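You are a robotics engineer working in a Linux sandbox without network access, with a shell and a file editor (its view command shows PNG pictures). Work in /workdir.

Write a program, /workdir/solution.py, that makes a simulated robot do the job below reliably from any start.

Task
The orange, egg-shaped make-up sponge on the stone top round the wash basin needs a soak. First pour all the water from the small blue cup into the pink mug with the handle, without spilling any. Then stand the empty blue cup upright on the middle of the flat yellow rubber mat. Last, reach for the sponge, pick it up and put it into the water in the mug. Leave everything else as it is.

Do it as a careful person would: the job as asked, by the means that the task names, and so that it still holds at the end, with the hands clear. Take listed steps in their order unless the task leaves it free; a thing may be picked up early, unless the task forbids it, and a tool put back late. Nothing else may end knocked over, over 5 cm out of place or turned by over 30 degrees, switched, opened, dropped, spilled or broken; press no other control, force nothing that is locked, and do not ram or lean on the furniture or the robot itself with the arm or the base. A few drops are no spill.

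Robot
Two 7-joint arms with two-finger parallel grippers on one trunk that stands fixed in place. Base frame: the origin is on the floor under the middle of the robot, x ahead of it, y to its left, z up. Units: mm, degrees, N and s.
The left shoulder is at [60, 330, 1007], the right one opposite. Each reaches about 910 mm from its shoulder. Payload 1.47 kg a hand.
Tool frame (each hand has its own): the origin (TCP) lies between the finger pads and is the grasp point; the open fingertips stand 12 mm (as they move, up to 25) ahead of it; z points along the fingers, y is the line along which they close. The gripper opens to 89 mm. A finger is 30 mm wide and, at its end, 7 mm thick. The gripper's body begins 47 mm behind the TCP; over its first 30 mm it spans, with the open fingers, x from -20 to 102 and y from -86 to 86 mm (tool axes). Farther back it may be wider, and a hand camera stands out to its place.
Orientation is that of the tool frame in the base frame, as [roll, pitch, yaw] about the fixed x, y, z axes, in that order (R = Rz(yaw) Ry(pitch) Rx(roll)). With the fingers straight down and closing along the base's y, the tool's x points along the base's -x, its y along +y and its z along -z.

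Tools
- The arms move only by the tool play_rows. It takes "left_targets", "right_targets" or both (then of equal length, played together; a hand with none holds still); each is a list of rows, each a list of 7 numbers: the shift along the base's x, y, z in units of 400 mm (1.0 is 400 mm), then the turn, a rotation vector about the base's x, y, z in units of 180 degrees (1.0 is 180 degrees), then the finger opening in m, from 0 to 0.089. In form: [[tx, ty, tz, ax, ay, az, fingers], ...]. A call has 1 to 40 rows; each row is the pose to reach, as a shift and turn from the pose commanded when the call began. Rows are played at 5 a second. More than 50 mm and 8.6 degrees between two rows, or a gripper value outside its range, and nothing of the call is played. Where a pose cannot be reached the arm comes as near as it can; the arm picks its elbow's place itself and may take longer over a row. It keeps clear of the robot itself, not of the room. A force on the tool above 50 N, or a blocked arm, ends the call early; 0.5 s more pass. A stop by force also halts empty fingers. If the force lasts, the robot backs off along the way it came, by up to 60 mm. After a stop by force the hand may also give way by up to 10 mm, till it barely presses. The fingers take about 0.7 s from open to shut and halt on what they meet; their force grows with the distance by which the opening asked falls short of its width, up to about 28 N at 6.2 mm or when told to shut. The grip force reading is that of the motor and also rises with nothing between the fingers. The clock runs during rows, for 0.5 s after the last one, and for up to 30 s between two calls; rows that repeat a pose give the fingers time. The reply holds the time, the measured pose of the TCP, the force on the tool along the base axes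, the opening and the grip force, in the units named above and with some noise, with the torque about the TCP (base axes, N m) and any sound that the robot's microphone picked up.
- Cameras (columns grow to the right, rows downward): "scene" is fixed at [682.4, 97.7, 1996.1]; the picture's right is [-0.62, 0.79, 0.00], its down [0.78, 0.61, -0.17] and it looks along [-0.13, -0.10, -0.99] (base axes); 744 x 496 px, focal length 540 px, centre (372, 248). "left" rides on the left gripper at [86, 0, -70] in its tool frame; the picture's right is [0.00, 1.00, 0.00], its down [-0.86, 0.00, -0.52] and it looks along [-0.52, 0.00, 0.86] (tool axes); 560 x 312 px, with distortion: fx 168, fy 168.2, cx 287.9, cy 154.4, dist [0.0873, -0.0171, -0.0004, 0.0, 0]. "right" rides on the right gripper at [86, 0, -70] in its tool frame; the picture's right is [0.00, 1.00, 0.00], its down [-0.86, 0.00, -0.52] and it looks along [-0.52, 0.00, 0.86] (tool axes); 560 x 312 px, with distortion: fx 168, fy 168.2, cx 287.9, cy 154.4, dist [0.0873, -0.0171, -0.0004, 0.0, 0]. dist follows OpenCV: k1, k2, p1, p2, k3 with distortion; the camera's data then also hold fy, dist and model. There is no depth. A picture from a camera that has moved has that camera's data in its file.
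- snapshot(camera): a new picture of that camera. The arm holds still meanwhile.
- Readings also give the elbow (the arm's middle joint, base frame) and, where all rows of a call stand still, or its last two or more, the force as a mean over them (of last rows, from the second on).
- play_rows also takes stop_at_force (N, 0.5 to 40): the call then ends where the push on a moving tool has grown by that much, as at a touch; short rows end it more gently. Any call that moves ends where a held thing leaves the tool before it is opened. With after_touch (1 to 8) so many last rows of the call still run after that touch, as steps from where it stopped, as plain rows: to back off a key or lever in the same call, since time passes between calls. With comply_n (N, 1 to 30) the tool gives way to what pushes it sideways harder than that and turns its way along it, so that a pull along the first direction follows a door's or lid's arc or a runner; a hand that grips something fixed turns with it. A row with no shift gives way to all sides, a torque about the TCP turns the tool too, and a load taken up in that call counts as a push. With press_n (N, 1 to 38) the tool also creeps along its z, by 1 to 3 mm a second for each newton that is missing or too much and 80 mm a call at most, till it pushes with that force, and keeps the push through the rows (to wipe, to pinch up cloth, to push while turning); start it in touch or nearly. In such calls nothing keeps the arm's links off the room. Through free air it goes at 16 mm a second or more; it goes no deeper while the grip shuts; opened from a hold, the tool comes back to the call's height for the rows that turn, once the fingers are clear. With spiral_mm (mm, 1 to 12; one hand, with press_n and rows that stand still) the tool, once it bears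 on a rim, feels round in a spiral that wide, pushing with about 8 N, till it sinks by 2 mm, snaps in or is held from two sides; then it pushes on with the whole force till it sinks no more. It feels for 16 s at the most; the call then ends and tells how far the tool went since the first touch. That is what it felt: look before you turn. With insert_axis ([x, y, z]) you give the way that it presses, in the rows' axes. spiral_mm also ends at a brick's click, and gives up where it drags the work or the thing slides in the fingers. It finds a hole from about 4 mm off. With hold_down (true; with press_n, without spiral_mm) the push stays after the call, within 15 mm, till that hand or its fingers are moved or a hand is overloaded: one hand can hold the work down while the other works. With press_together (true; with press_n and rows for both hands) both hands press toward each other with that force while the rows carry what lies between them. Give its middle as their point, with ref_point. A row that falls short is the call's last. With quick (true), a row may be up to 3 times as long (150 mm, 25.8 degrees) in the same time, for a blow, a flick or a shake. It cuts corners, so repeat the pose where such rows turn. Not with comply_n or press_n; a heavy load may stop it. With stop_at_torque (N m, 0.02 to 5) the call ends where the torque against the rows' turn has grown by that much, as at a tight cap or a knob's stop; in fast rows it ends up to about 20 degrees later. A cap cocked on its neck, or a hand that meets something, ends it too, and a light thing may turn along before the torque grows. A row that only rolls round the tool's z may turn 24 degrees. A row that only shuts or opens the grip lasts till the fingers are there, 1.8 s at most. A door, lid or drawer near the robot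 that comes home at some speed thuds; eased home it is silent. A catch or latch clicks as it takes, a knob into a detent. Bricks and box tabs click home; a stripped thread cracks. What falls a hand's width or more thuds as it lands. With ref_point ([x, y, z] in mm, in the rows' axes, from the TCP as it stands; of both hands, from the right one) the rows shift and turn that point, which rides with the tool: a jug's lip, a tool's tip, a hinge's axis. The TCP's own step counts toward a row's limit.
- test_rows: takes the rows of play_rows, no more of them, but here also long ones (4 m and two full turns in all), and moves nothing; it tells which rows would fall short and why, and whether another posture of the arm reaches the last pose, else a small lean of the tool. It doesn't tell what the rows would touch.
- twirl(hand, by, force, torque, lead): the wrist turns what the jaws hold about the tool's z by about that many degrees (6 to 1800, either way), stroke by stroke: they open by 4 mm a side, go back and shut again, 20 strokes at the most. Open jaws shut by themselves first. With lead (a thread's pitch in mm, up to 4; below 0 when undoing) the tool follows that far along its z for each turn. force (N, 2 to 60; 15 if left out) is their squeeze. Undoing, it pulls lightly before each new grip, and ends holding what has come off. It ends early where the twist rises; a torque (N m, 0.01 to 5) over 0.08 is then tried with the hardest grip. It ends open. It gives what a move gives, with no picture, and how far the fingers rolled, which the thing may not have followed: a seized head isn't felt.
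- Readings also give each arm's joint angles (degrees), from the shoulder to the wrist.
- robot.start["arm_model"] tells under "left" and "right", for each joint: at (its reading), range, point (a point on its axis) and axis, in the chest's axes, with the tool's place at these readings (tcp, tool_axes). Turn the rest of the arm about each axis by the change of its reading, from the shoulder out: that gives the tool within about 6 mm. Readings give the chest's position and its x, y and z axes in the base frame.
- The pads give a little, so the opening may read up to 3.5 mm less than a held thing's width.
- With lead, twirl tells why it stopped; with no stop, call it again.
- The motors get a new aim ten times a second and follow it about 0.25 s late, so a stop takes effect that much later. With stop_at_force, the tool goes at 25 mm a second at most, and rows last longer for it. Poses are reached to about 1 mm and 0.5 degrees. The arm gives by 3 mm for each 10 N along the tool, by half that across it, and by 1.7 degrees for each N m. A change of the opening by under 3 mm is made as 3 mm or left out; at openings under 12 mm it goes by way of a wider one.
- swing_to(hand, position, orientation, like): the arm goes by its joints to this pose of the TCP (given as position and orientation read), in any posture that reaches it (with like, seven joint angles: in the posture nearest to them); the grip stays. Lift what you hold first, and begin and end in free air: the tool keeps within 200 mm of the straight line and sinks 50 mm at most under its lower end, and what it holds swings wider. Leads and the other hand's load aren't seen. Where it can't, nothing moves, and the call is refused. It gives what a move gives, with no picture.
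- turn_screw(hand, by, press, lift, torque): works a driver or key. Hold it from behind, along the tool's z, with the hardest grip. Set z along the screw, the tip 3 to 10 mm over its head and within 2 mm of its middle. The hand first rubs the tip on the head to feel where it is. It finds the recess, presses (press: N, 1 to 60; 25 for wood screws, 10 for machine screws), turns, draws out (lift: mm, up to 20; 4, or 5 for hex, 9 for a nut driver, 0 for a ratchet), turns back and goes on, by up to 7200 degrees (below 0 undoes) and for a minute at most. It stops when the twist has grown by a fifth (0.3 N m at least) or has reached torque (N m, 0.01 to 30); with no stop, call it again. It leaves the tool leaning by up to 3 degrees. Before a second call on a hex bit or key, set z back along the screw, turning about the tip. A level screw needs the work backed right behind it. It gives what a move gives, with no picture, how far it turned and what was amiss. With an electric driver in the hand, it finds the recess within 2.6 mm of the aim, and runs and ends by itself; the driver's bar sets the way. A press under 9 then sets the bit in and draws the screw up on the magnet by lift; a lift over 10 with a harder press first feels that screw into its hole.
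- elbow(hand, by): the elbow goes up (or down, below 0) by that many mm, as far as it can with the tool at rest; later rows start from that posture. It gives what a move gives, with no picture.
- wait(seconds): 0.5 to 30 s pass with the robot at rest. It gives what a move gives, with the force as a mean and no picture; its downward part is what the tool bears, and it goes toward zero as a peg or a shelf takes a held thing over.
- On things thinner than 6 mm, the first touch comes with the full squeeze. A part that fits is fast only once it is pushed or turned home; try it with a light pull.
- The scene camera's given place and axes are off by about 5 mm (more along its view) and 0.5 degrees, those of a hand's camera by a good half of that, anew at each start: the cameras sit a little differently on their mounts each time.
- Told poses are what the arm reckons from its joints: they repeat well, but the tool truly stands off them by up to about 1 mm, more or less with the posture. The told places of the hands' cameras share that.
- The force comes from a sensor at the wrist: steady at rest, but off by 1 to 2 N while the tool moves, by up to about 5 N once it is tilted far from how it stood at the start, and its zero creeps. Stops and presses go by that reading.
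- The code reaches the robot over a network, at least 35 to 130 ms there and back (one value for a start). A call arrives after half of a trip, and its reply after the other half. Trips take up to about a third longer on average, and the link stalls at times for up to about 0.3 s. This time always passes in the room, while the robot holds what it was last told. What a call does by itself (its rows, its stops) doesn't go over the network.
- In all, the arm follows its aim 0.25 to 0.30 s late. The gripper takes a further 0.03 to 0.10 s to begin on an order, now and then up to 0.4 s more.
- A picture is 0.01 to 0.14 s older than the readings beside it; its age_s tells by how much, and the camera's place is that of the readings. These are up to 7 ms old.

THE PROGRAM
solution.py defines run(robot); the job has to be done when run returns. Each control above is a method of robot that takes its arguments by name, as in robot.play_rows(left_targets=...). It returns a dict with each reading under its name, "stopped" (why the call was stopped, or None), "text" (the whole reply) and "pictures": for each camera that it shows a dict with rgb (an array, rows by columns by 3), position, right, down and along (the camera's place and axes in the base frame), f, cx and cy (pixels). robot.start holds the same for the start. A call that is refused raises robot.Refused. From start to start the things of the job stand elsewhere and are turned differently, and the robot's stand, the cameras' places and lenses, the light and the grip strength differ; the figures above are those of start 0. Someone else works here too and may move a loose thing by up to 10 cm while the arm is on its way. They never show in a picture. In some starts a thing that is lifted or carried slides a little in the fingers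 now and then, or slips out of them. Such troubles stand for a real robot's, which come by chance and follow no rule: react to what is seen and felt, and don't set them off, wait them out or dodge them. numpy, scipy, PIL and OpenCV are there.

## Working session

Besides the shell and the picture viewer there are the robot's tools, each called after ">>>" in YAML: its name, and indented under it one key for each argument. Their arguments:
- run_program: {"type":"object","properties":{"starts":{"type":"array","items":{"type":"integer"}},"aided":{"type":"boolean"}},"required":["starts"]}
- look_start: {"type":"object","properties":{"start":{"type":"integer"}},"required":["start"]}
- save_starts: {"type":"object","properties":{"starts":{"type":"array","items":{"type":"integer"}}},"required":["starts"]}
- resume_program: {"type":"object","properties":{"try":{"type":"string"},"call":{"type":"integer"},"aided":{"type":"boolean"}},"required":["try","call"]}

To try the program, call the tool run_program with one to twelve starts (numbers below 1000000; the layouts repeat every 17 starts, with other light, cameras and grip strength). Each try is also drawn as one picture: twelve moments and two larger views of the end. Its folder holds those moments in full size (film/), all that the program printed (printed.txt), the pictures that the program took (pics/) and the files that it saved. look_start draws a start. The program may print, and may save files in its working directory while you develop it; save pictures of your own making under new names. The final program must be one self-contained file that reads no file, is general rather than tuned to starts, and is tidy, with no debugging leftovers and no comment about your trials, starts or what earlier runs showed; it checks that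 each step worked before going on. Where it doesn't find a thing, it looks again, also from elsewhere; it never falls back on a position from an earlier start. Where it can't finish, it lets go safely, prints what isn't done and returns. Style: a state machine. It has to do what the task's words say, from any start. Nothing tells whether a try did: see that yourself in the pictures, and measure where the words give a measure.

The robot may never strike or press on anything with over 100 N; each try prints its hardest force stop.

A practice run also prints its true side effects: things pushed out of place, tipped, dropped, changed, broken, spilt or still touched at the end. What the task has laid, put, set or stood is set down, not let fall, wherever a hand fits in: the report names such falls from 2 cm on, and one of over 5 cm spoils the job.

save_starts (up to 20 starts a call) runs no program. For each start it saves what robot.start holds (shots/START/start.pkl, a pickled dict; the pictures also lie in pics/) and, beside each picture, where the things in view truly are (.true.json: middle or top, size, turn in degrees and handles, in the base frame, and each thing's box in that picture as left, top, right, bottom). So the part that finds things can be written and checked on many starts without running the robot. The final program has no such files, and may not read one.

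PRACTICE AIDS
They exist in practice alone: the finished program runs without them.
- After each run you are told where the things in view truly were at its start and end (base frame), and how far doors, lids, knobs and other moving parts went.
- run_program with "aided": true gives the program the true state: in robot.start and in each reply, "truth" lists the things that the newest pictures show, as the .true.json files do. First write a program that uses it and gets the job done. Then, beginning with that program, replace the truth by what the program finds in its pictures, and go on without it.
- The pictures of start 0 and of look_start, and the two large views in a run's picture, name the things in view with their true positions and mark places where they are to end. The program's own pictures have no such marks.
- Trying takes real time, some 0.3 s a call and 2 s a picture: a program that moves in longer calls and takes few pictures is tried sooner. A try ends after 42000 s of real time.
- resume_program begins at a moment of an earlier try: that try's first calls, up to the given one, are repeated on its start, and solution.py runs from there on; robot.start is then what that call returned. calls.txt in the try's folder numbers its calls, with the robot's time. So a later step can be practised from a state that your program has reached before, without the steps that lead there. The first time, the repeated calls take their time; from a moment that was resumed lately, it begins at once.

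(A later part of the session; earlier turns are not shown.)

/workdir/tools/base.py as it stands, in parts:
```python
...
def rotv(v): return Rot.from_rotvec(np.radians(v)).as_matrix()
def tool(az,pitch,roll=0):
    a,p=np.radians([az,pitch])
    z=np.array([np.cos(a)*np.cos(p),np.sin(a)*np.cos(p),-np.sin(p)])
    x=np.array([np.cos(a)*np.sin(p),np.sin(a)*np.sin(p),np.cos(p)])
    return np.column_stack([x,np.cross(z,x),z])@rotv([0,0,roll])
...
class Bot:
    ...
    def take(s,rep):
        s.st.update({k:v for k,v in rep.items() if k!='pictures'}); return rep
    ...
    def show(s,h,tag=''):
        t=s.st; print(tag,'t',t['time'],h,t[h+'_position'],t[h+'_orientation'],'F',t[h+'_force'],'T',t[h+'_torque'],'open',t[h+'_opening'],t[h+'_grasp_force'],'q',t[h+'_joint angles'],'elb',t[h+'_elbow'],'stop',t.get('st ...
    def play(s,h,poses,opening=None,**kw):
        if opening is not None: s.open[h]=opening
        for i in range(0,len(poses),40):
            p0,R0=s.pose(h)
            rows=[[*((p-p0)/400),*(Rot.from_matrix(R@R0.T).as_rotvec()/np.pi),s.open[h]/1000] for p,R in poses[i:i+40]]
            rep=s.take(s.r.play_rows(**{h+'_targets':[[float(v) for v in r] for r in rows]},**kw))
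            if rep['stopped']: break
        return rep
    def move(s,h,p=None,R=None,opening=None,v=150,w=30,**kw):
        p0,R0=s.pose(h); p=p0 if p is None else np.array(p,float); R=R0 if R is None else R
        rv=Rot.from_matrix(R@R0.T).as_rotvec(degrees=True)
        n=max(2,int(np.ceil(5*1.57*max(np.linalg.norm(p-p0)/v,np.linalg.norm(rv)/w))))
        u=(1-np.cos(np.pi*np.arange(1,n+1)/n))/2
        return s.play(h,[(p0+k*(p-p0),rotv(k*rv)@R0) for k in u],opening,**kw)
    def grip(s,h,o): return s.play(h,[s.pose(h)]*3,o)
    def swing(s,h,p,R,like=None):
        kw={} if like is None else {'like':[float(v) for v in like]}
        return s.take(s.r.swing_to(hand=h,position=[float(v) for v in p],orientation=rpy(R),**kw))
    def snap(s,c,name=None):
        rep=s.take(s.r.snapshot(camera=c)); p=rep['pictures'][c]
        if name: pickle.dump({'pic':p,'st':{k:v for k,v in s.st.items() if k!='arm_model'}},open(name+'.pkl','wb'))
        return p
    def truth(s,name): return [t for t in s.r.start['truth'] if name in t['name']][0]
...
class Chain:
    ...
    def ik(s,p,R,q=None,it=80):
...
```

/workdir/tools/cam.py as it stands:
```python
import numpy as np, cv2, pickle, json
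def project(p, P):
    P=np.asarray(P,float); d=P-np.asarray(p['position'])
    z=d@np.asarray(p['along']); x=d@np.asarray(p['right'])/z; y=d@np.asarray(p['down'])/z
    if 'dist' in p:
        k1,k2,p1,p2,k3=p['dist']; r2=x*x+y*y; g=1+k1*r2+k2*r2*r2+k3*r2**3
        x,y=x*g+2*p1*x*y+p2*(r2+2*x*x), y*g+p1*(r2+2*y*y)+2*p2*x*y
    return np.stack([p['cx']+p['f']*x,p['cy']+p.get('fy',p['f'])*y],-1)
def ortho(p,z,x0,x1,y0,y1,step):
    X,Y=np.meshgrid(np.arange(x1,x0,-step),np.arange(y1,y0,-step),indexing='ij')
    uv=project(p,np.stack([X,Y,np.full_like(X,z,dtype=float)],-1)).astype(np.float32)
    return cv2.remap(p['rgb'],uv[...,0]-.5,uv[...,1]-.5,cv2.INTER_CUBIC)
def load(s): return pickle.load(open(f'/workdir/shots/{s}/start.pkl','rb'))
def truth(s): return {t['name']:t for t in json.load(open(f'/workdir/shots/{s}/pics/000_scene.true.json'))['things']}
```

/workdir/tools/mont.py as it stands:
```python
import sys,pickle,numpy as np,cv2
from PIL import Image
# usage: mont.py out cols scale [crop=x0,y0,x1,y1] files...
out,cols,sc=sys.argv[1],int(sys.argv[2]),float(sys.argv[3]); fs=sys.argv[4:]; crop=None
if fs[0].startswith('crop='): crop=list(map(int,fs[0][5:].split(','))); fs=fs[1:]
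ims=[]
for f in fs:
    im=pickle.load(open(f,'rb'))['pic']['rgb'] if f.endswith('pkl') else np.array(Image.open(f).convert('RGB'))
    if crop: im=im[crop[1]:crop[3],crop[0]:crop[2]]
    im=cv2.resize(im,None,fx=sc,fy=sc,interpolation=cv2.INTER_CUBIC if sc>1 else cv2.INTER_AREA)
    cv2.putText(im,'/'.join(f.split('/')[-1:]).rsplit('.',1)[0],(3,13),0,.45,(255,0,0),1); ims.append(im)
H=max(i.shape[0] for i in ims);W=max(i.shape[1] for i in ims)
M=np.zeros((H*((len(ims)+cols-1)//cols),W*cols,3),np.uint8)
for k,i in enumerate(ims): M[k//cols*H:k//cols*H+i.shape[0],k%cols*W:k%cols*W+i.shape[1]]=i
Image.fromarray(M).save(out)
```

View /workdir/view/a.png

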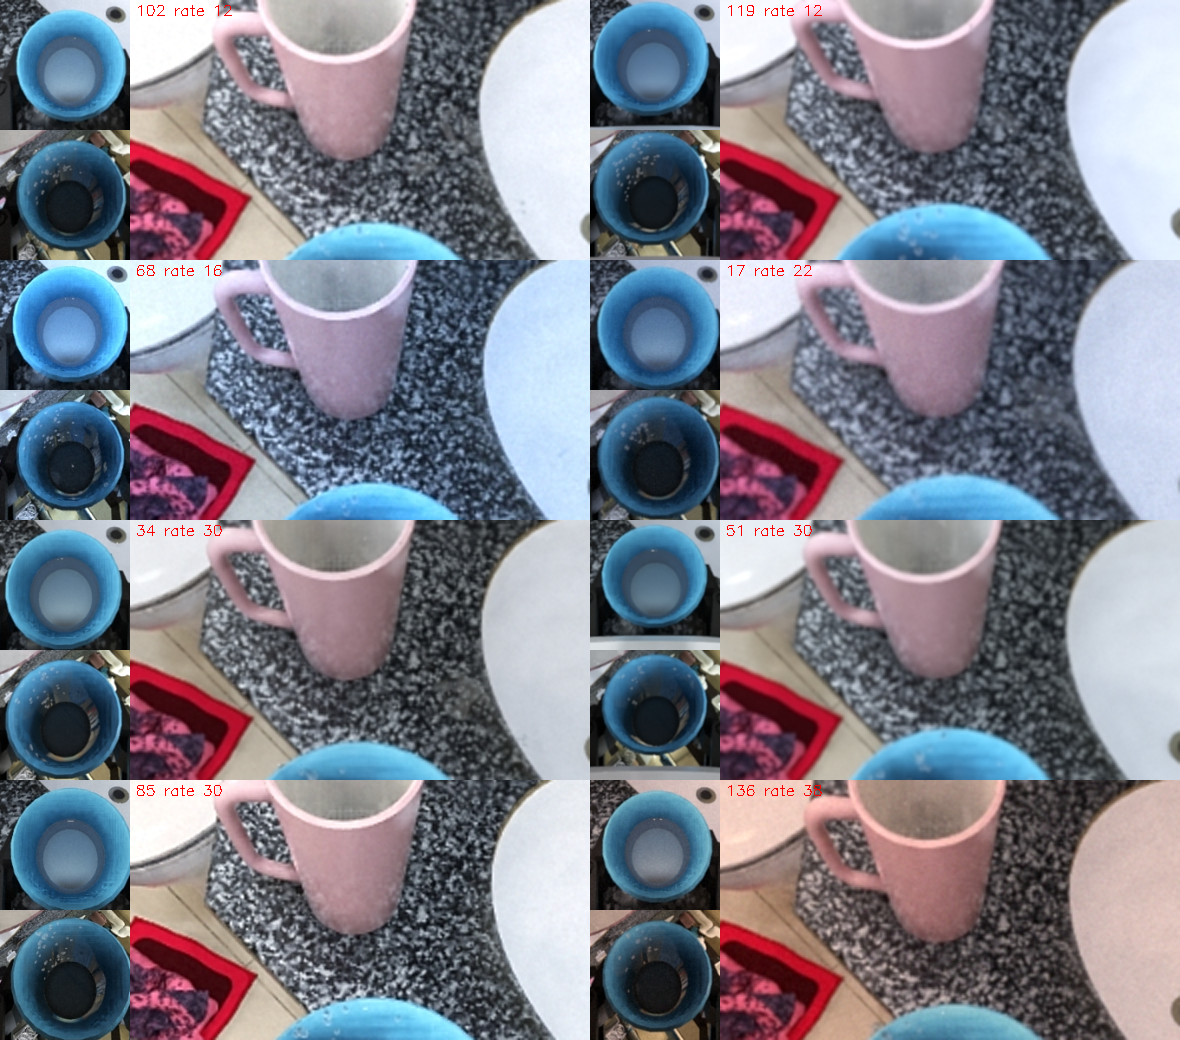

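```bash
cd /workdir; python3 - <<'E'
import sys; sys.path.insert(0,'tools')
from cam import *
from PIL import Image
ims=[]
for s,r in ((102,12),(119,12),(68,16),(17,22),(34,30),(51,30),(85,30),(136,38)):
    p=pickle.load(open(f'runs/006_start{s}/end.pkl','rb'))['pic']
    im=ortho(p,804,540,700,70,230,.42).copy()
    cv2.circle(im,(int((230-206)/.42),int((700-593)/.42)),3,(0,255,0),-1)
    cv2.putText(im,f'{s} rate {r}',(5,15),0,.5,(255,0,0),2); ims.append(im)
Image.fromarray(np.vstack([np.hstack(ims[i:i+4]) for i in range(0,8,4)])).save('view/a.png')
E
```

```text
(no output)
```

View /workdir/view/a.png

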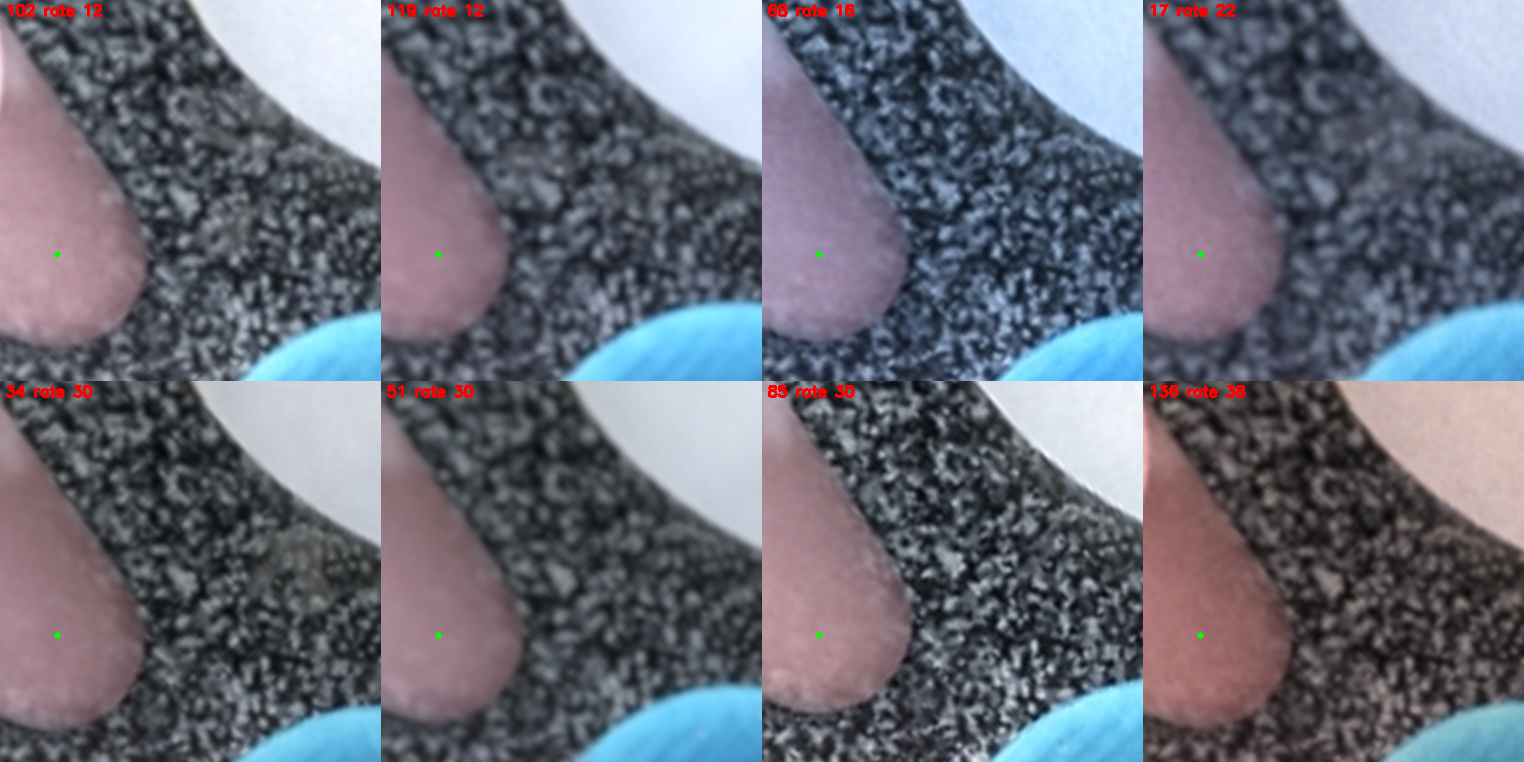

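```bash
cd /workdir; cat > exp.py <<'E'
def run(robot):
    seed=int(abs(robot.start['pictures']['scene']['position']).sum()*10)
    RATE=[60,60,45,60,80][seed%5]; LAM=40; BACK=12; HH=[80,76,58,36,22,20]; T0=20
    b=Bot(robot); h='right'
    cup=np.array(b.truth('cup')['centre']); m=b.truth('mug'); a=np.radians(m['yaw'])
    mug=np.array(m['centre'])-19.5*np.array([np.cos(a),np.sin(a),0]); mug[2]=919
    az=lambda p,y=-330:np.degrees(np.arctan2(p[1]-y,p[0]-60))
    def sw(h,p,R):
        q,e=Chain(b.r.start,h).ik(p,R); b.swing(h,p,R,like=np.degrees(q))
    P=25
    R=tool(az(cup),P); G=cup+[0,0,1]
    sw(h,G-60*R[:,2]+[0,0,130],R)
    b.move(h,G-70*R[:,2])
    b.move(h,G,v=80)
    b.grip(h,60); b.grip(h,50)
    b.move(h,G+[0,0,160],v=100)
    look=(mug+[0,-100,0],tool(45,70))
    b.move(h,look[0]+[0,-60,70],tool(45,25)); b.snap('scene','before')
    R0=tool(0,P); lam=np.radians(LAM); d0=np.array([np.cos(lam),np.sin(lam),0]); ax=np.cross([0,0,1],d0)
    def pose(t):
        Q=rotv(ax*t)
        Q=rotv([0,0,az(mug)+10+0.5*t])@Q
        u=Q[:,2]; d=u*[1,1,0]; d/=np.linalg.norm(d)
        lip=Q@(np.array([0,0,29])+28.5*d0)
        hh=np.interp(t,[0,20,45,70,90,110],HH)
        return mug-BACK*d+[0,0,hh]-lip,Q@R0
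    p,Rr=pose(5)
    b.move(h,p,Rr,v=100)
    b.play(h,[pose(t) for t in np.linspace(5,T0,6)[1:]])
    t0=b.st['time']
    ts=[T0+2,T0+7]
    while ts[-1]<105: ts.append(min(105,ts[-1]+RATE/5))
    b.play(h,[pose(t) for t in ts],quick=True); print('RATE',RATE,'took',round(b.st['time']-t0,1),len(ts))
    b.take(robot.wait(seconds=2))
    b.play(h,[pose(t) for t in np.arange(101,4,-4.)])
    b.move(h,G+[0,0,160],R,v=120); b.snap('scene','after'); b.move(h,G,v=80); b.grip(h,89);b.move(h,G-70*R[:,2]); b.move(h,[400,-250,1000],tool(10,40))
    h='left'
    s=b.truth('sponge'); sp=np.array(s['centre']); c=np.array(s['corners']); L=max(c[0]-c[2],c[1]-c[3],key=np.linalg.norm)
    yaw=(np.degrees(np.arctan2(L[1],L[0]))+90)%180-90
    R=tool(yaw,90)
    sw(h,sp+[0,0,170],R); b.snap(h,'sp_far')
    b.move(h,sp+[0,0,70],opening=62); b.snap(h,'sp_near')
    s=[t for t in b.st['truth'] if 'sponge' in t['name']][0]; sp2=np.array(s['centre'])
    if np.linalg.norm(sp2-sp)>3: print('moved',sp2); b.move(h,sp2+[0,0,70])
    G=sp2*[1,1,0]+[0,0,839]
    b.move(h,G,v=60); out=[]
    for o in (40,36,32,28,24):
        b.grip(h,o); out.append((o,b.st['left_opening'],b.st['left_grasp_force']))
    print(out)
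    b.move(h,G+[0,0,150],v=100); b.snap(h,'sp_held')
    b.move(h,mug+[0,0,60],tool(0,90)); b.snap(h,'over_mug')
    b.move(h,mug+[0,0,0],v=50)
    r=b.move(h,mug+[0,0,-45],v=25,stop_at_force=3); b.show(h,'in'); b.snap(h,'in_mug')
    print([ (t['name'],t['centre']) for t in b.st['truth'] if 'sponge' in t['name'] or 'mug' in t['name']])
    b.move(h,mug+[0,0,-14],v=25); b.grip(h,42); print(b.st['left_opening'],b.st['left_grasp_force'],b.st['left_force'],b.st['text'].count('thud'))
    b.move(h,mug+[-40*0,0,80],v=60); b.move(h,mug+[-70,0,60]); b.snap(h,'done'); b.move(h,mug+[-10,-110,20],tool(0,75)); b.snap(h,'wet')
E
cat tools/base.py exp.py > solution.py
```

```text
(no output)
```

>>> run_program:
  starts: [17,34,136,102]
  aided: true

```text
start 17: the program ran to its end; ended at 87 s after 43 calls; force stops 0; side effects: pink mug was pushed out of place; picture: runs/007_start17/film.png
truly, at the start (base frame, mm): dosing cup middle [566.0, -34.0, 834.0], turned -104.0 degrees; pink tooth mug middle [579.0, 220.0, 862.0], turned 135.0 degrees; silicone soap mat middle [637.0, -341.0, 806.0], turned 90.0 degrees; make-up sponge middle [697.0, 348.0, 821.0]
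truly, at the end (base frame, mm): dosing cup middle [567.0, -34.0, 834.0], turned -104.0 degrees; pink tooth mug middle [580.0, 132.0, 862.0], turned 135.0 degrees; silicone soap mat middle [637.0, -341.0, 806.0], turned 90.0 degrees; make-up sponge middle [586.0, 120.0, 827.0]; face mask sachet middle [572.0, -528.0, 878.0], turned 180.0 degrees; face mask sachet middle [575.0, -537.0, 879.0], turned 180.0 degrees; serum cap middle [665.0, -510.0, 937.0], turned -65.0 degrees; serum bottle middle [665.0, -510.0, 871.0], turned -65.0 degrees; eye drop box middle [710.0, -477.0, 835.0], turned -65.0 degrees; small perfume cap middle [752.0, -442.0, 858.0], turned -70.0 degrees; basin tap lever middle [989.0, -33.0, 900.0], turned to -0.0 degrees (shut 0.0, open 25.0); hair oil cap middle [732.0, -523.0, 954.0], turned -80.0 degrees; small perfume bottle middle [752.0, -442.0, 834.0], turned -70.0 degrees; switch box cover middle [685.0, -504.0, 1219.0], turned to -0.0 degrees (shut 0.0, open 120.0); hair oil bottle middle [732.0, -523.0, 884.0], turned -80.0 degrees
truly, parts that move: vanity left door turns from 0 (shut) to 100 (open) degrees: 0 at the start, 0 to 0 on the way, 0 at the end; basin tap lever turns from 0 (shut) to 25 (open) degrees: -0 at the start, -0 to -0 on the way, -0 at the end; switch box cover turns from 0 (shut) to 120 (open) degrees: -0 at the start, -0 to -0 on the way, -0 at the end
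RATE 45 took 2.9 11
[(40, 40.0, 0.2), (36, 36.4, 0.3), (32, 32.8, 1.7), (28, 28.9, 2.3), (24, 24.7, 3.3)]
in t 76.8 left [592.9, 206.5, 897.4] [-179.9, -0.2, 0.2] F [0.4, 0.6, -0.2] T [-0.03, 0.04, 0.01] open 24.7 3.2 q [6.7, 18.5, 7.1, 105.2, -2.9, 56.4, 15.3] elb [201.1, 306.9, 1268.0] stop stopped in row 9 (left hand): the force on the tool changed by as much as was asked; the commanded pose now lies on the row's line, as far along as the tool got
[('pink tooth mug', [579.0, 220.0, 862.0]), ('make-up sponge', [593.0, 205.0, 878.0])]
41.1 0.0 [0.2, 0.3, -0.8] 0

start 34: the program ran to its end; ended at 85 s after 43 calls; force stops 0; side effects: pink mug was pushed out of place; pink mug is still touched; picture: runs/007_start34/film.png
truly, at the start (base frame, mm): dosing cup middle [566.0, -34.0, 834.0], turned -104.0 degrees; pink tooth mug middle [579.0, 220.0, 862.0], turned 135.0 degrees; silicone soap mat middle [637.0, -341.0, 806.0], turned 90.0 degrees; make-up sponge middle [697.0, 348.0, 821.0]; face towel middle [675.0, -404.0, 1428.0], its own corners [[567.0, -492.0, 1338.0], [788.0, -330.0, 1352.0], [778.0, -326.0, 1303.0], [567.0, -485.0, 1317.0]], 9% lying open
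truly, at the end (base frame, mm): dosing cup middle [565.0, -33.0, 834.0], turned -104.0 degrees; pink tooth mug middle [591.0, 109.0, 863.0], turned 128.0 degrees; silicone soap mat middle [637.0, -341.0, 806.0], turned 90.0 degrees; make-up sponge middle [598.0, 96.0, 830.0]; face mask sachet middle [572.0, -528.0, 878.0], turned 180.0 degrees; face mask sachet middle [575.0, -537.0, 879.0], turned 180.0 degrees; serum cap middle [665.0, -510.0, 937.0], turned -65.0 degrees; serum bottle middle [665.0, -510.0, 871.0], turned -65.0 degrees; eye drop box middle [710.0, -477.0, 835.0], turned -65.0 degrees; small perfume cap middle [752.0, -442.0, 858.0], turned -70.0 degrees; basin tap lever middle [989.0, -33.0, 900.0], turned to -0.0 degrees (shut 0.0, open 25.0); hair oil cap middle [732.0, -523.0, 954.0], turned -80.0 degrees; small perfume bottle middle [752.0, -442.0, 834.0], turned -70.0 degrees; switch box cover middle [685.0, -504.0, 1219.0], turned to -0.0 degrees (shut 0.0, open 120.0); hair oil bottle middle [732.0, -523.0, 884.0], turned -80.0 degrees
truly, parts that move: vanity left door turns from 0 (shut) to 100 (open) degrees: 0 at the start, 0 to 0 on the way, 0 at the end; basin tap lever turns from 0 (shut) to 25 (open) degrees: -0 at the start, -0 to -0 on the way, -0 at the end; switch box cover turns from 0 (shut) to 120 (open) degrees: -0 at the start, -0 to -0 on the way, -0 at the end
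RATE 60 took 2.5 9
[(40, 40.0, 0.2), (36, 36.5, 0.9), (32, 32.0, 1.4), (28, 28.8, 2.5), (24, 24.8, 3.5)]
in t 75.2 left [593.4, 206.7, 895.8] [179.8, -0.1, 0.0] F [-0.2, 1.1, 0.8] T [-0.04, -0.01, 0.01] open 24.8 3.2 q [5.2, 18.7, 8.7, 105.3, -3.1, 56.1, 15.1] elb [202.0, 309.0, 1268.1] stop stopped in row 10 (left hand): the force on the tool changed by as much as was asked; the commanded pose now lies on the row's line, as far along as the tool got
[('pink tooth mug', [579.0, 220.0, 862.0]), ('make-up sponge', [594.0, 205.0, 876.0])]
41.3 0.1 [0.1, 0.7, -0.1] 0

start 136: the program ran to its end; ended at 84 s after 43 calls; force stops 0; side effects: pink mug was pushed out of place; pink mug is still touched; picture: runs/007_start136/film.png
truly, at the start (base frame, mm): dosing cup middle [566.0, -34.0, 834.0], turned -104.0 degrees; pink tooth mug middle [579.0, 220.0, 862.0], turned 135.0 degrees; silicone soap mat middle [637.0, -341.0, 806.0], turned 90.0 degrees; make-up sponge middle [697.0, 348.0, 821.0]
truly, at the end (base frame, mm): dosing cup middle [566.0, -33.0, 834.0], turned -104.0 degrees; pink tooth mug middle [589.0, 114.0, 864.0], turned 128.0 degrees; silicone soap mat middle [637.0, -341.0, 806.0], turned 90.0 degrees; make-up sponge middle [603.0, 100.0, 830.0]; face mask sachet middle [572.0, -528.0, 878.0], turned 180.0 degrees; face mask sachet middle [575.0, -537.0, 879.0], turned 180.0 degrees; serum cap middle [665.0, -510.0, 937.0], turned -65.0 degrees; serum bottle middle [665.0, -510.0, 871.0], turned -65.0 degrees; eye drop box middle [710.0, -477.0, 835.0], turned -65.0 degrees; small perfume cap middle [752.0, -442.0, 858.0], turned -70.0 degrees; basin tap lever middle [989.0, -33.0, 900.0], turned to -0.0 degrees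 (shut 0.0, open 25.0); hair oil cap middle [732.0, -523.0, 954.0], turned -80.0 degrees; small perfume bottle middle [752.0, -442.0, 834.0], turned -70.0 degrees; switch box cover middle [685.0, -504.0, 1219.0], turned to -0.0 degrees (shut 0.0, open 120.0); hair oil bottle middle [732.0, -523.0, 884.0], turned -80.0 degrees
truly, parts that move: vanity left door turns from 0 (shut) to 100 (open) degrees: 0 at the start, 0 to 0 on the way, 0 at the end; basin tap lever turns from 0 (shut) to 25 (open) degrees: -0 at the start, -0 to -0 on the way, -0 at the end; switch box cover turns from 0 (shut) to 120 (open) degrees: -0 at the start, -0 to -0 on the way, -0 at the end
RATE 80 took 2.2 7
[(40, 40.0, 0.5), (36, 34.5, 0.8), (32, 31.3, 2.0), (28, 27.3, 2.8), (24, 23.5, 3.8)]
in t 74.1 left [593.2, 206.3, 895.4] [-179.9, 0.3, -0.1] F [0.0, 0.5, 0.5] T [-0.01, 0.01, 0.0] open 23.5 3.5 q [5.2, 19.1, 8.7, 104.7, -3.4, 56.8, 15.3] elb [203.1, 309.0, 1267.2] stop stopped in row 10 (left hand): the force on the tool changed by as much as was asked; the commanded pose now lies on the row's line, as far along as the tool got
[('pink tooth mug', [579.0, 220.0, 862.0]), ('make-up sponge', [594.0, 206.0, 877.0])]
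40.9 0.0 [0.4, 0.2, -0.4] 0

start 102: the program ran to its end; ended at 86 s after 43 calls; force stops 0; side effects: spilled 1 ml, and the words allow no drop; pink mug was pushed out of place; pink mug is still touched; picture: runs/007_start102/film.png
truly, at the start (base frame, mm): dosing cup middle [566.0, -34.0, 834.0], turned -104.0 degrees; pink tooth mug middle [579.0, 220.0, 862.0], turned 135.0 degrees; silicone soap mat middle [637.0, -341.0, 806.0], turned 90.0 degrees; make-up sponge middle [697.0, 348.0, 821.0]
truly, at the end (base frame, mm): dosing cup middle [566.0, -34.0, 834.0], turned -104.0 degrees; pink tooth mug middle [581.0, 108.0, 892.0], turned 134.0 degrees; silicone soap mat middle [637.0, -341.0, 806.0], turned 90.0 degrees; make-up sponge middle [593.0, 94.0, 860.0]; face mask sachet middle [572.0, -528.0, 878.0], turned 180.0 degrees; face mask sachet middle [575.0, -537.0, 879.0], turned 180.0 degrees; serum cap middle [665.0, -510.0, 937.0], turned -65.0 degrees; serum bottle middle [665.0, -510.0, 871.0], turned -65.0 degrees; eye drop box middle [710.0, -477.0, 835.0], turned -65.0 degrees; small perfume cap middle [752.0, -442.0, 858.0], turned -70.0 degrees; basin tap lever middle [989.0, -33.0, 900.0], turned to -0.0 degrees (shut 0.0, open 25.0); hair oil cap middle [732.0, -523.0, 954.0], turned -80.0 degrees; small perfume bottle middle [752.0, -442.0, 834.0], turned -70.0 degrees; hair oil bottle middle [732.0, -523.0, 884.0], turned -80.0 degrees
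truly, parts that move: vanity left door turns from 0 (shut) to 100 (open) degrees: 0 at the start, 0 to 0 on the way, 0 at the end; basin tap lever turns from 0 (shut) to 25 (open) degrees: -0 at the start, -0 to -0 on the way, -0 at the end; switch box cover turns from 0 (shut) to 120 (open) degrees: -0 at the start, -0 to -0 on the way, -0 at the end
RATE 60 took 2.4 9
[(40, 40.0, 0.2), (36, 36.3, 0.6), (32, 32.9, 0.9), (28, 28.8, 2.7), (24, 24.8, 3.3)]
in t 75.7 left [593.5, 206.1, 896.1] [-180.0, -0.1, 0.3] F [-0.2, 0.3, 0.8] T [0.02, -0.01, 0.0] open 24.8 3.2 q [6.2, 18.8, 7.6, 105.0, -3.0, 56.3, 15.4] elb [202.0, 307.0, 1267.9] stop stopped in row 10 (left hand): the force on the tool changed by as much as was asked; the commanded pose now lies on the row's line, as far along as the tool got
[('pink tooth mug', [579.0, 220.0, 862.0]), ('make-up sponge', [593.0, 206.0, 877.0])]
40.9 0.1 [0.1, 0.3, -0.2] 0
```

```bash
cd /workdir; python3 - <<'E'
import sys; sys.path.insert(0,'tools')
from cam import *
from PIL import Image
rows=[]
for s,r in ((17,45),(34,60),(102,60),(136,80)):
    g=lambda n:pickle.load(open(f'runs/007_start{s}/{n}.pkl','rb'))['pic']
    a=ortho(g('before'),804,500,740,50,330,1.).astype(np.float32); b=ortho(g('after'),804,500,740,50,330,1.).astype(np.float32)
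    d=np.clip(128+3*cv2.GaussianBlur(b-a*b.mean()/a.mean(),(0,0),1.2),0,255)
    ims=[b,d]+[cv2.resize(g(n)['rgb'][:,100:464],(280,240)) for n in ('in_mug','done','wet')]
    im=np.hstack(ims).astype(np.uint8); cv2.putText(im,f'{s} rate {r}',(5,15),0,.5,(255,0,0),2); rows.append(im)
Image.fromarray(np.vstack(rows)).save('view/a.png')
E
```

```text
(no output)
```

View /workdir/view/a.png

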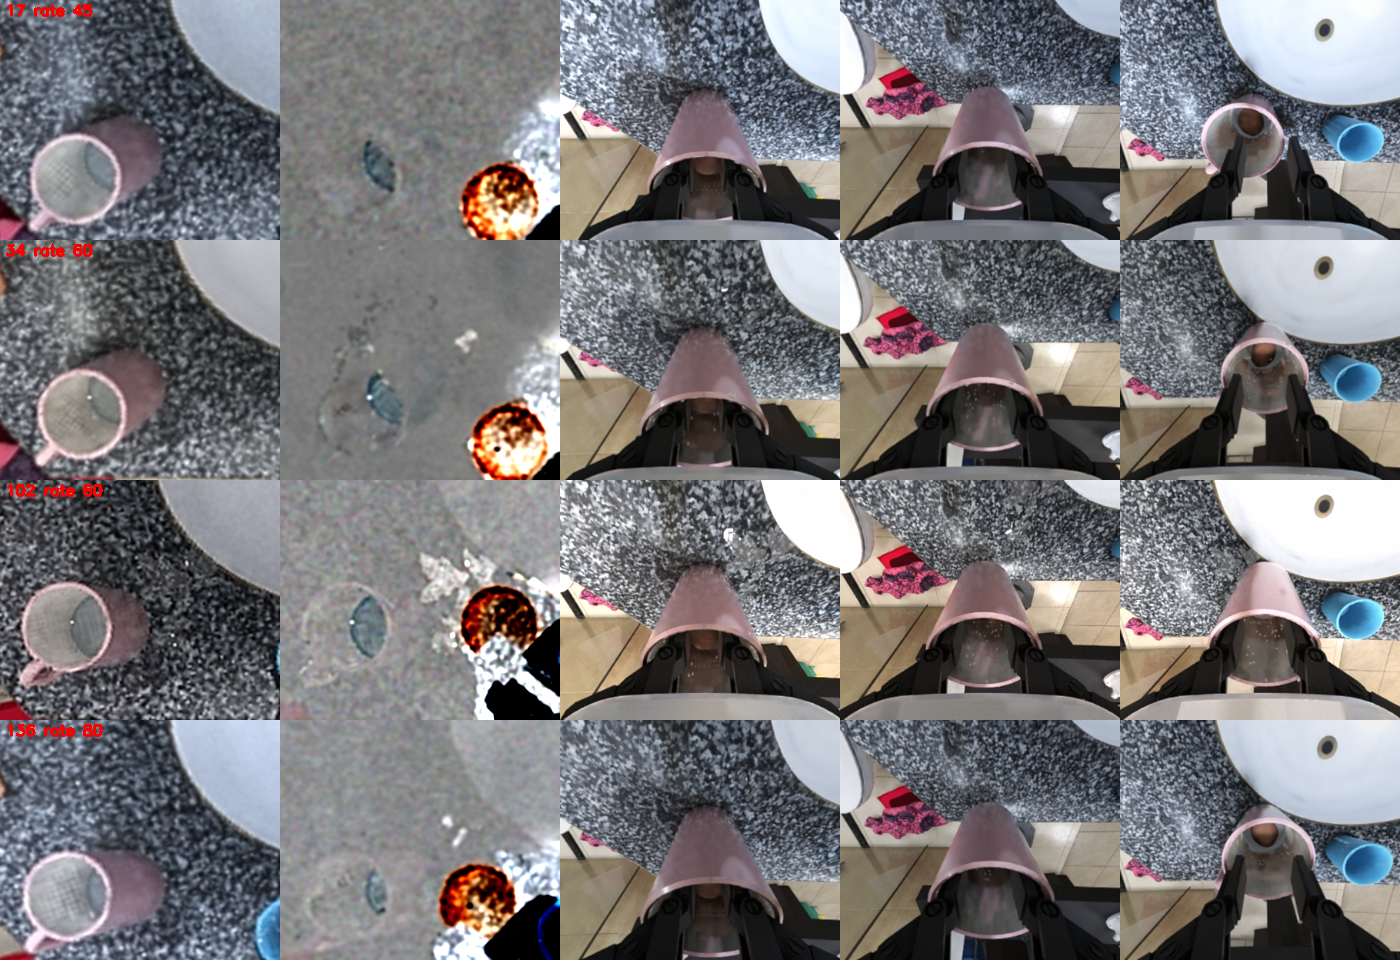

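```bash
cd /workdir; cat > exp.py <<'E'
def run(robot):
    seed=int(abs(robot.start['pictures']['scene']['position']).sum()*10)
    OFF,RATE,PAUSE=[(0,8,True),(0,8,True),(0,8,True)][seed%3]; BACK=8; HH=[80,76,58,36,22,20]; T0=35
    b=Bot(robot); h='right'
    cup=np.array(b.truth('cup')['centre']); m=b.truth('mug'); a=np.radians(m['yaw'])
    mug=np.array(m['centre'])-19.5*np.array([np.cos(a),np.sin(a),0]); mug[2]=919
    az=lambda p,y=-330:np.degrees(np.arctan2(p[1]-y,p[0]-60))
    def sw(h,p,R):
        q,e=Chain(b.r.start,h).ik(p,R); b.swing(h,p,R,like=np.degrees(q))
    P=25; LAM=40; A=b.truth('cup')['yaw']-LAM+OFF
    R=tool(A,P); G=cup+[0,0,1]
    sw(h,G-60*R[:,2]+[0,0,130],R); b.snap(h,'far')
    b.move(h,G-70*R[:,2])
    b.move(h,G,v=80)
    b.grip(h,60); b.grip(h,50); b.snap(h,'held')
    away=G+[-60,-100,160]
    b.move(h,G+[0,0,160],v=100); b.move(h,away); b.snap('scene','before')
    R0=tool(0,P); lam=np.radians(LAM); d0=np.array([np.cos(lam),np.sin(lam),0]); ax=np.cross([0,0,1],d0)
    def pose(t):
        Q=rotv(ax*t)
        Q=rotv([0,0,az(mug)+10+0.5*t])@Q
        u=Q[:,2]; d=u*[1,1,0]; d/=np.linalg.norm(d)
        lip=Q@(np.array([0,0,29])+28.5*d0)
        hh=np.interp(t,[0,20,45,70,90,110],HH)
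        return mug-BACK*d+[0,0,hh]-lip,Q@R0
    p,Rr=pose(5)
    b.move(h,p,Rr,v=100)
    b.play(h,[pose(t) for t in np.linspace(5,T0,10)[1:]])
    for t0,t1 in ((T0,65),(65,105)):
        b.play(h,[pose(t) for t in np.linspace(t0,t1,int((t1-t0)*5/RATE)+1)[1:]]); b.snap(h,f'pour{t1}')
    print(OFF,RATE,PAUSE)
    b.take(robot.wait(seconds=2))
    b.play(h,[pose(t) for t in np.arange(101,4,-4.)])
    b.move(h,away,R,v=120); b.snap('scene','after'); b.move(h,G+[0,0,100]); b.move(h,G,v=80); b.grip(h,89);b.move(h,G-70*R[:,2])
E
cat tools/base.py exp.py > solution.py
cat > tools/wet.py <<'E'
import sys,glob; sys.path.insert(0,'/workdir/tools')
from cam import *
from PIL import Image
# usage: wet.py mugx mugy rundirs...
mx,my=float(sys.argv[1]),float(sys.argv[2]); ims=[]
for r in sys.argv[3:]:
    g=lambda n:pickle.load(open(f'{r}/{n}.pkl','rb'))['pic']
    a,b=[ortho(g(n),804,mx-100,mx+140,my-160,my+120,1.).astype(np.float32) for n in('before','after')]
    d=np.clip(128+3*cv2.GaussianBlur(b-a*np.median(b/(a+1)),(0,0),1.2),0,255).astype(np.uint8)
    cv2.putText(d,r.split('/')[-1],(5,15),0,.5,(255,0,0),1); ims.append(d)
while len(ims)%4 and len(ims)>4: ims.append(ims[0]*0)
Image.fromarray(np.vstack([np.hstack(ims[i:i+4]) for i in range(0,len(ims),4)])).save('/workdir/view/a.png')
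E
```

```text
(no output)
```

>>> run_program:
  starts: [16,33,50]
  aided: true

```text
start 16: the program crashed; ended at 26 s after 15 calls; force stops 0; side effects: dosing cup tipped; dosing cup is still touched; picture: runs/008_start16/film.png
truly, at the start (base frame, mm): dosing cup middle [572.0, 11.0, 834.0], turned 61.0 degrees; pink tooth mug middle [559.0, 175.0, 862.0], turned -166.0 degrees; silicone soap mat middle [590.0, -300.0, 806.0], turned -90.0 degrees; make-up sponge middle [702.0, 318.0, 821.0]; face towel middle [675.0, -354.0, 1428.0], its own corners [[567.0, -442.0, 1338.0], [788.0, -280.0, 1352.0], [778.0, -276.0, 1303.0], [567.0, -435.0, 1317.0]], 9% lying open
truly, at the end (base frame, mm): dosing cup middle [596.0, 136.0, 977.0], turned 112.0 degrees; pink tooth mug middle [559.0, 175.0, 862.0], turned -166.0 degrees; silicone soap mat middle [590.0, -300.0, 806.0], turned -90.0 degrees; make-up sponge middle [702.0, 318.0, 821.0]; basin tap lever middle [989.0, 17.0, 900.0], turned to -0.0 degrees (shut 0.0, open 25.0)
truly, parts that move: vanity left door turns from 0 (shut) to 100 (open) degrees: 0 at the start, 0 to 0 on the way, 0 at the end; basin tap lever turns from 0 (shut) to 25 (open) degrees: -0 at the start, -0 to -0 on the way, -0 at the end
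Traceback (most recent call last):
  File "solution.py", line 104, in run
    b.play(h,[pose(t) for t in np.linspace(t0,t1,int((t1-t0)*5/RATE)+1)[1:]]); b.snap(h,f'pour{t1}')
    ~~~~~~^^^^^^^^^^^^^^^^^^^^^^^^^^^^^^^^^^^^^^^^^^^^^^^^^^^^^^^^^^^^^^^^^^^
  File "solution.py", line 24, in play
    rep=s.take(s.r.play_rows(**{h+'_targets':[[float(v) for v in r] for r in rows]},**kw))
               ~~~~~~~~~~~~~^^^^^^^^^^^^^^^^^^^^^^^^^^^^^^^^^^^^^^^^^^^^^^^^^^^^^^^^^^^^^
Refused: row 1 steps farther than a row can; nothing moved

start 33: the program crashed; ended at 25 s after 15 calls; force stops 0; side effects: dosing cup tipped; dosing cup is still touched; picture: runs/008_start33/film.png
truly, at the start (base frame, mm): dosing cup middle [572.0, 11.0, 834.0], turned 61.0 degrees; pink tooth mug middle [559.0, 175.0, 862.0], turned -166.0 degrees; silicone soap mat middle [590.0, -300.0, 806.0], turned -90.0 degrees; make-up sponge middle [702.0, 318.0, 821.0]; face towel middle [675.0, -354.0, 1428.0], its own corners [[567.0, -442.0, 1338.0], [788.0, -280.0, 1352.0], [778.0, -276.0, 1303.0], [567.0, -435.0, 1317.0]], 9% lying open
truly, at the end (base frame, mm): dosing cup middle [597.0, 134.0, 977.0], turned 113.0 degrees; pink tooth mug middle [559.0, 175.0, 862.0], turned -166.0 degrees; silicone soap mat middle [590.0, -300.0, 806.0], turned -90.0 degrees; make-up sponge middle [702.0, 318.0, 821.0]; basin tap lever middle [989.0, 17.0, 900.0], turned to -0.0 degrees (shut 0.0, open 25.0)
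truly, parts that move: vanity left door turns from 0 (shut) to 100 (open) degrees: 0 at the start, 0 to 0 on the way, 0 at the end; basin tap lever turns from 0 (shut) to 25 (open) degrees: -0 at the start, -0 to -0 on the way, -0 at the end
Traceback (most recent call last):
  File "solution.py", line 104, in run
    b.play(h,[pose(t) for t in np.linspace(t0,t1,int((t1-t0)*5/RATE)+1)[1:]]); b.snap(h,f'pour{t1}')
    ~~~~~~^^^^^^^^^^^^^^^^^^^^^^^^^^^^^^^^^^^^^^^^^^^^^^^^^^^^^^^^^^^^^^^^^^^
  File "solution.py", line 24, in play
    rep=s.take(s.r.play_rows(**{h+'_targets':[[float(v) for v in r] for r in rows]},**kw))
               ~~~~~~~~~~~~~^^^^^^^^^^^^^^^^^^^^^^^^^^^^^^^^^^^^^^^^^^^^^^^^^^^^^^^^^^^^^
Refused: row 1 steps farther than a row can; nothing moved

start 50: the program crashed; ended at 25 s after 15 calls; force stops 0; side effects: dosing cup tipped; dosing cup is still touched; picture: runs/008_start50/film.png
truly, at the start (base frame, mm): dosing cup middle [572.0, 11.0, 834.0], turned 61.0 degrees; pink tooth mug middle [559.0, 175.0, 862.0], turned -166.0 degrees; silicone soap mat middle [590.0, -300.0, 806.0], turned -90.0 degrees; make-up sponge middle [702.0, 318.0, 821.0]; face towel middle [675.0, -354.0, 1428.0], its own corners [[567.0, -442.0, 1338.0], [788.0, -280.0, 1352.0], [778.0, -276.0, 1303.0], [567.0, -435.0, 1317.0]], 9% lying open
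truly, at the end (base frame, mm): dosing cup middle [598.0, 134.0, 974.0], turned 114.0 degrees; pink tooth mug middle [559.0, 175.0, 862.0], turned -166.0 degrees; silicone soap mat middle [590.0, -300.0, 806.0], turned -90.0 degrees; make-up sponge middle [702.0, 318.0, 821.0]; basin tap lever middle [989.0, 17.0, 900.0], turned to -0.0 degrees (shut 0.0, open 25.0)
truly, parts that move: vanity left door turns from 0 (shut) to 100 (open) degrees: 0 at the start, 0 to 0 on the way, 0 at the end; basin tap lever turns from 0 (shut) to 25 (open) degrees: -0 at the start, -0 to -0 on the way, -0 at the end
Traceback (most recent call last):
  File "solution.py", line 104, in run
    b.play(h,[pose(t) for t in np.linspace(t0,t1,int((t1-t0)*5/RATE)+1)[1:]]); b.snap(h,f'pour{t1}')
    ~~~~~~^^^^^^^^^^^^^^^^^^^^^^^^^^^^^^^^^^^^^^^^^^^^^^^^^^^^^^^^^^^^^^^^^^^
  File "solution.py", line 24, in play
    rep=s.take(s.r.play_rows(**{h+'_targets':[[float(v) for v in r] for r in rows]},**kw))
               ~~~~~~~~~~~~~^^^^^^^^^^^^^^^^^^^^^^^^^^^^^^^^^^^^^^^^^^^^^^^^^^^^^^^^^^^^^
Refused: row 1 steps farther than a row can; nothing moved
```

```bash
cd /workdir; python3 - <<'E'
s=open('exp.py').read()
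s=s.replace("P=25; LAM=40;","P=25; LAM=-40;")
s=s.replace("Q=rotv([0,0,az(mug)+10+0.5*t])@Q","z=Q@R0[:,2]; Q=rotv([0,0,az(mug)-np.degrees(np.arctan2(z[1],z[0]))])@Q")
s=s.replace("away=G+[-60,-100,160]","away=G+[-20,-60,160]")
s=s.replace("    b.play(h,[pose(t) for t in np.linspace(5,T0,10)[1:]])\n","""    p0,Q0=b.pose(h)
    r=robot.test_rows(right_targets=[[*map(float,(p-p0)/400),*map(float,Rot.from_matrix(R_@Q0.T).as_rotvec()/np.pi),.05] for p,R_ in map(pose,range(10,106,5))]); print({k:v for k,v in r.items() if k not in('truth',)}) if seed%2==0 else print(r['text'][:300])
    b.play(h,[pose(t) for t in np.linspace(5,T0,10)[1:]])
""")
s=s.replace("b.snap(h,f'pour{t1}')","b.snap(h,f'pour{t1}'); print(b.st['time'],b.st['right_joint angles'])")
open('exp.py','w').write(s)
E
cat tools/base.py exp.py > solution.py
```

```text
(no output)
```

>>> run_program:
  starts: [4,21]
  aided: true

```text
start 4: the program ran to its end; ended at 56 s after 25 calls; force stops 0; side effects: spilled 3 ml, and the words allow no drop; something was spilt; picture: runs/009_start4/film.png
truly, at the start (base frame, mm): dosing cup middle [544.0, -209.0, 834.0], turned -27.0 degrees; pink tooth mug middle [558.0, 84.0, 862.0], turned 45.0 degrees; silicone soap mat middle [625.0, -373.0, 806.0], turned 92.0 degrees; make-up sponge middle [847.0, 273.0, 821.0]
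truly, at the end (base frame, mm): dosing cup middle [537.0, -210.0, 834.0], turned -25.0 degrees; pink tooth mug middle [558.0, 84.0, 862.0], turned 45.0 degrees; silicone soap mat middle [625.0, -373.0, 806.0], turned 92.0 degrees; make-up sponge middle [847.0, 273.0, 821.0]; face mask sachet middle [572.0, -578.0, 878.0], turned 180.0 degrees; face mask sachet middle [575.0, -587.0, 879.0], turned 180.0 degrees; eye drop box middle [710.0, -527.0, 835.0], turned -65.0 degrees; small perfume cap middle [752.0, -492.0, 858.0], turned -70.0 degrees; small perfume bottle middle [752.0, -492.0, 834.0], turned -70.0 degrees; serum bottle middle [665.0, -560.0, 871.0], turned -65.0 degrees; serum cap middle [665.0, -560.0, 937.0], turned -65.0 degrees; round perfume cap middle [828.0, -472.0, 863.0], turned -90.0 degrees; round perfume bottle middle [828.0, -472.0, 835.0], turned -90.0 degrees; hair oil bottle middle [732.0, -573.0, 884.0], turned -80.0 degrees; hair oil cap middle [732.0, -573.0, 954.0], turned -80.0 degrees; vanity right door middle [523.0, -396.0, 454.0], turned to 0.0 degrees (shut 0.0, open 84.0)
truly, parts that move: switch box cover turns from 0 (shut) to 120 (open) degrees: -0 at the start, -0 to -0 on the way, -0 at the end; vanity right door turns from 0 (shut) to 84 (open) degrees: 0 at the start, 0 to 0 on the way, 0 at the end
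{'stopped': None, 'text': 'every row is in reach', 'every row is in reach': '', 'pictures': {}}
29.1 [106.7, 30.3, -67.7, 112.4, 53.0, 25.8, 50.4]
34.9 [98.6, 28.5, -56.3, 110.8, 113.6, 9.3, 40.3]
0 8 True

start 21: the program ran to its end; ended at 56 s after 25 calls; force stops 0; side effects: spilled 2 ml, and the words allow no drop; something was spilt; picture: runs/009_start21/film.png
truly, at the start (base frame, mm): dosing cup middle [544.0, -209.0, 834.0], turned -27.0 degrees; pink tooth mug middle [558.0, 84.0, 862.0], turned 45.0 degrees; silicone soap mat middle [625.0, -373.0, 806.0], turned 92.0 degrees; make-up sponge middle [847.0, 273.0, 821.0]; face towel middle [675.0, -454.0, 1428.0], its own corners [[567.0, -542.0, 1338.0], [788.0, -380.0, 1352.0], [778.0, -376.0, 1303.0], [567.0, -535.0, 1317.0]], 9% lying open
truly, at the end (base frame, mm): dosing cup middle [545.0, -207.0, 834.0], turned -25.0 degrees; pink tooth mug middle [558.0, 84.0, 862.0], turned 45.0 degrees; silicone soap mat middle [625.0, -373.0, 806.0], turned 92.0 degrees; make-up sponge middle [847.0, 273.0, 821.0]; face mask sachet middle [572.0, -578.0, 878.0], turned 180.0 degrees; face mask sachet middle [575.0, -587.0, 879.0], turned 180.0 degrees; small perfume cap middle [752.0, -492.0, 858.0], turned -70.0 degrees; eye drop box middle [710.0, -527.0, 835.0], turned -65.0 degrees; small perfume bottle middle [752.0, -492.0, 834.0], turned -70.0 degrees; serum bottle middle [665.0, -560.0, 871.0], turned -65.0 degrees; serum cap middle [665.0, -560.0, 937.0], turned -65.0 degrees; round perfume cap middle [828.0, -472.0, 863.0], turned -90.0 degrees; round perfume bottle middle [828.0, -472.0, 835.0], turned -90.0 degrees; hair oil bottle middle [732.0, -573.0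, 884.0], turned -80.0 degrees; hair oil cap middle [732.0, -573.0, 954.0], turned -80.0 degrees; vanity right door middle [523.0, -396.0, 454.0], turned to 0.0 degrees (shut 0.0, open 84.0)
truly, parts that move: switch box cover turns from 0 (shut) to 120 (open) degrees: -0 at the start, -0 to -0 on the way, -0 at the end; vanity right door turns from 0 (shut) to 84 (open) degrees: 0 at the start, 0 to 0 on the way, 0 at the end
{'stopped': None, 'text': 'every row is in reach', 'every row is in reach': '', 'pictures': {}}
28.9 [106.3, 30.1, -67.5, 112.0, 52.8, 26.3, 50.6]
34.6 [99.0, 28.9, -56.7, 110.7, 114.7, 9.0, 39.7]
0 8 True
```

```bash
cd /workdir; python3 tools/wet.py 544 70 runs/009_start4 runs/009_start21; cd runs/009_start4; python3 ../../tools/mont.py ../../view/b.png 3 1.8 crop=190,40,480,300 held.pkl pour65.pkl pour105.pkl; python3 -c "
from PIL import Image
a=Image.open('../../view/a.png');b=Image.open('../../view/b.png');c=Image.new('RGB',(b.width,a.height+b.height));c.paste(a,(0,0));c.paste(b,(0,a.height));c.save('../../view/a.png')"
```

```text
(no output)
```

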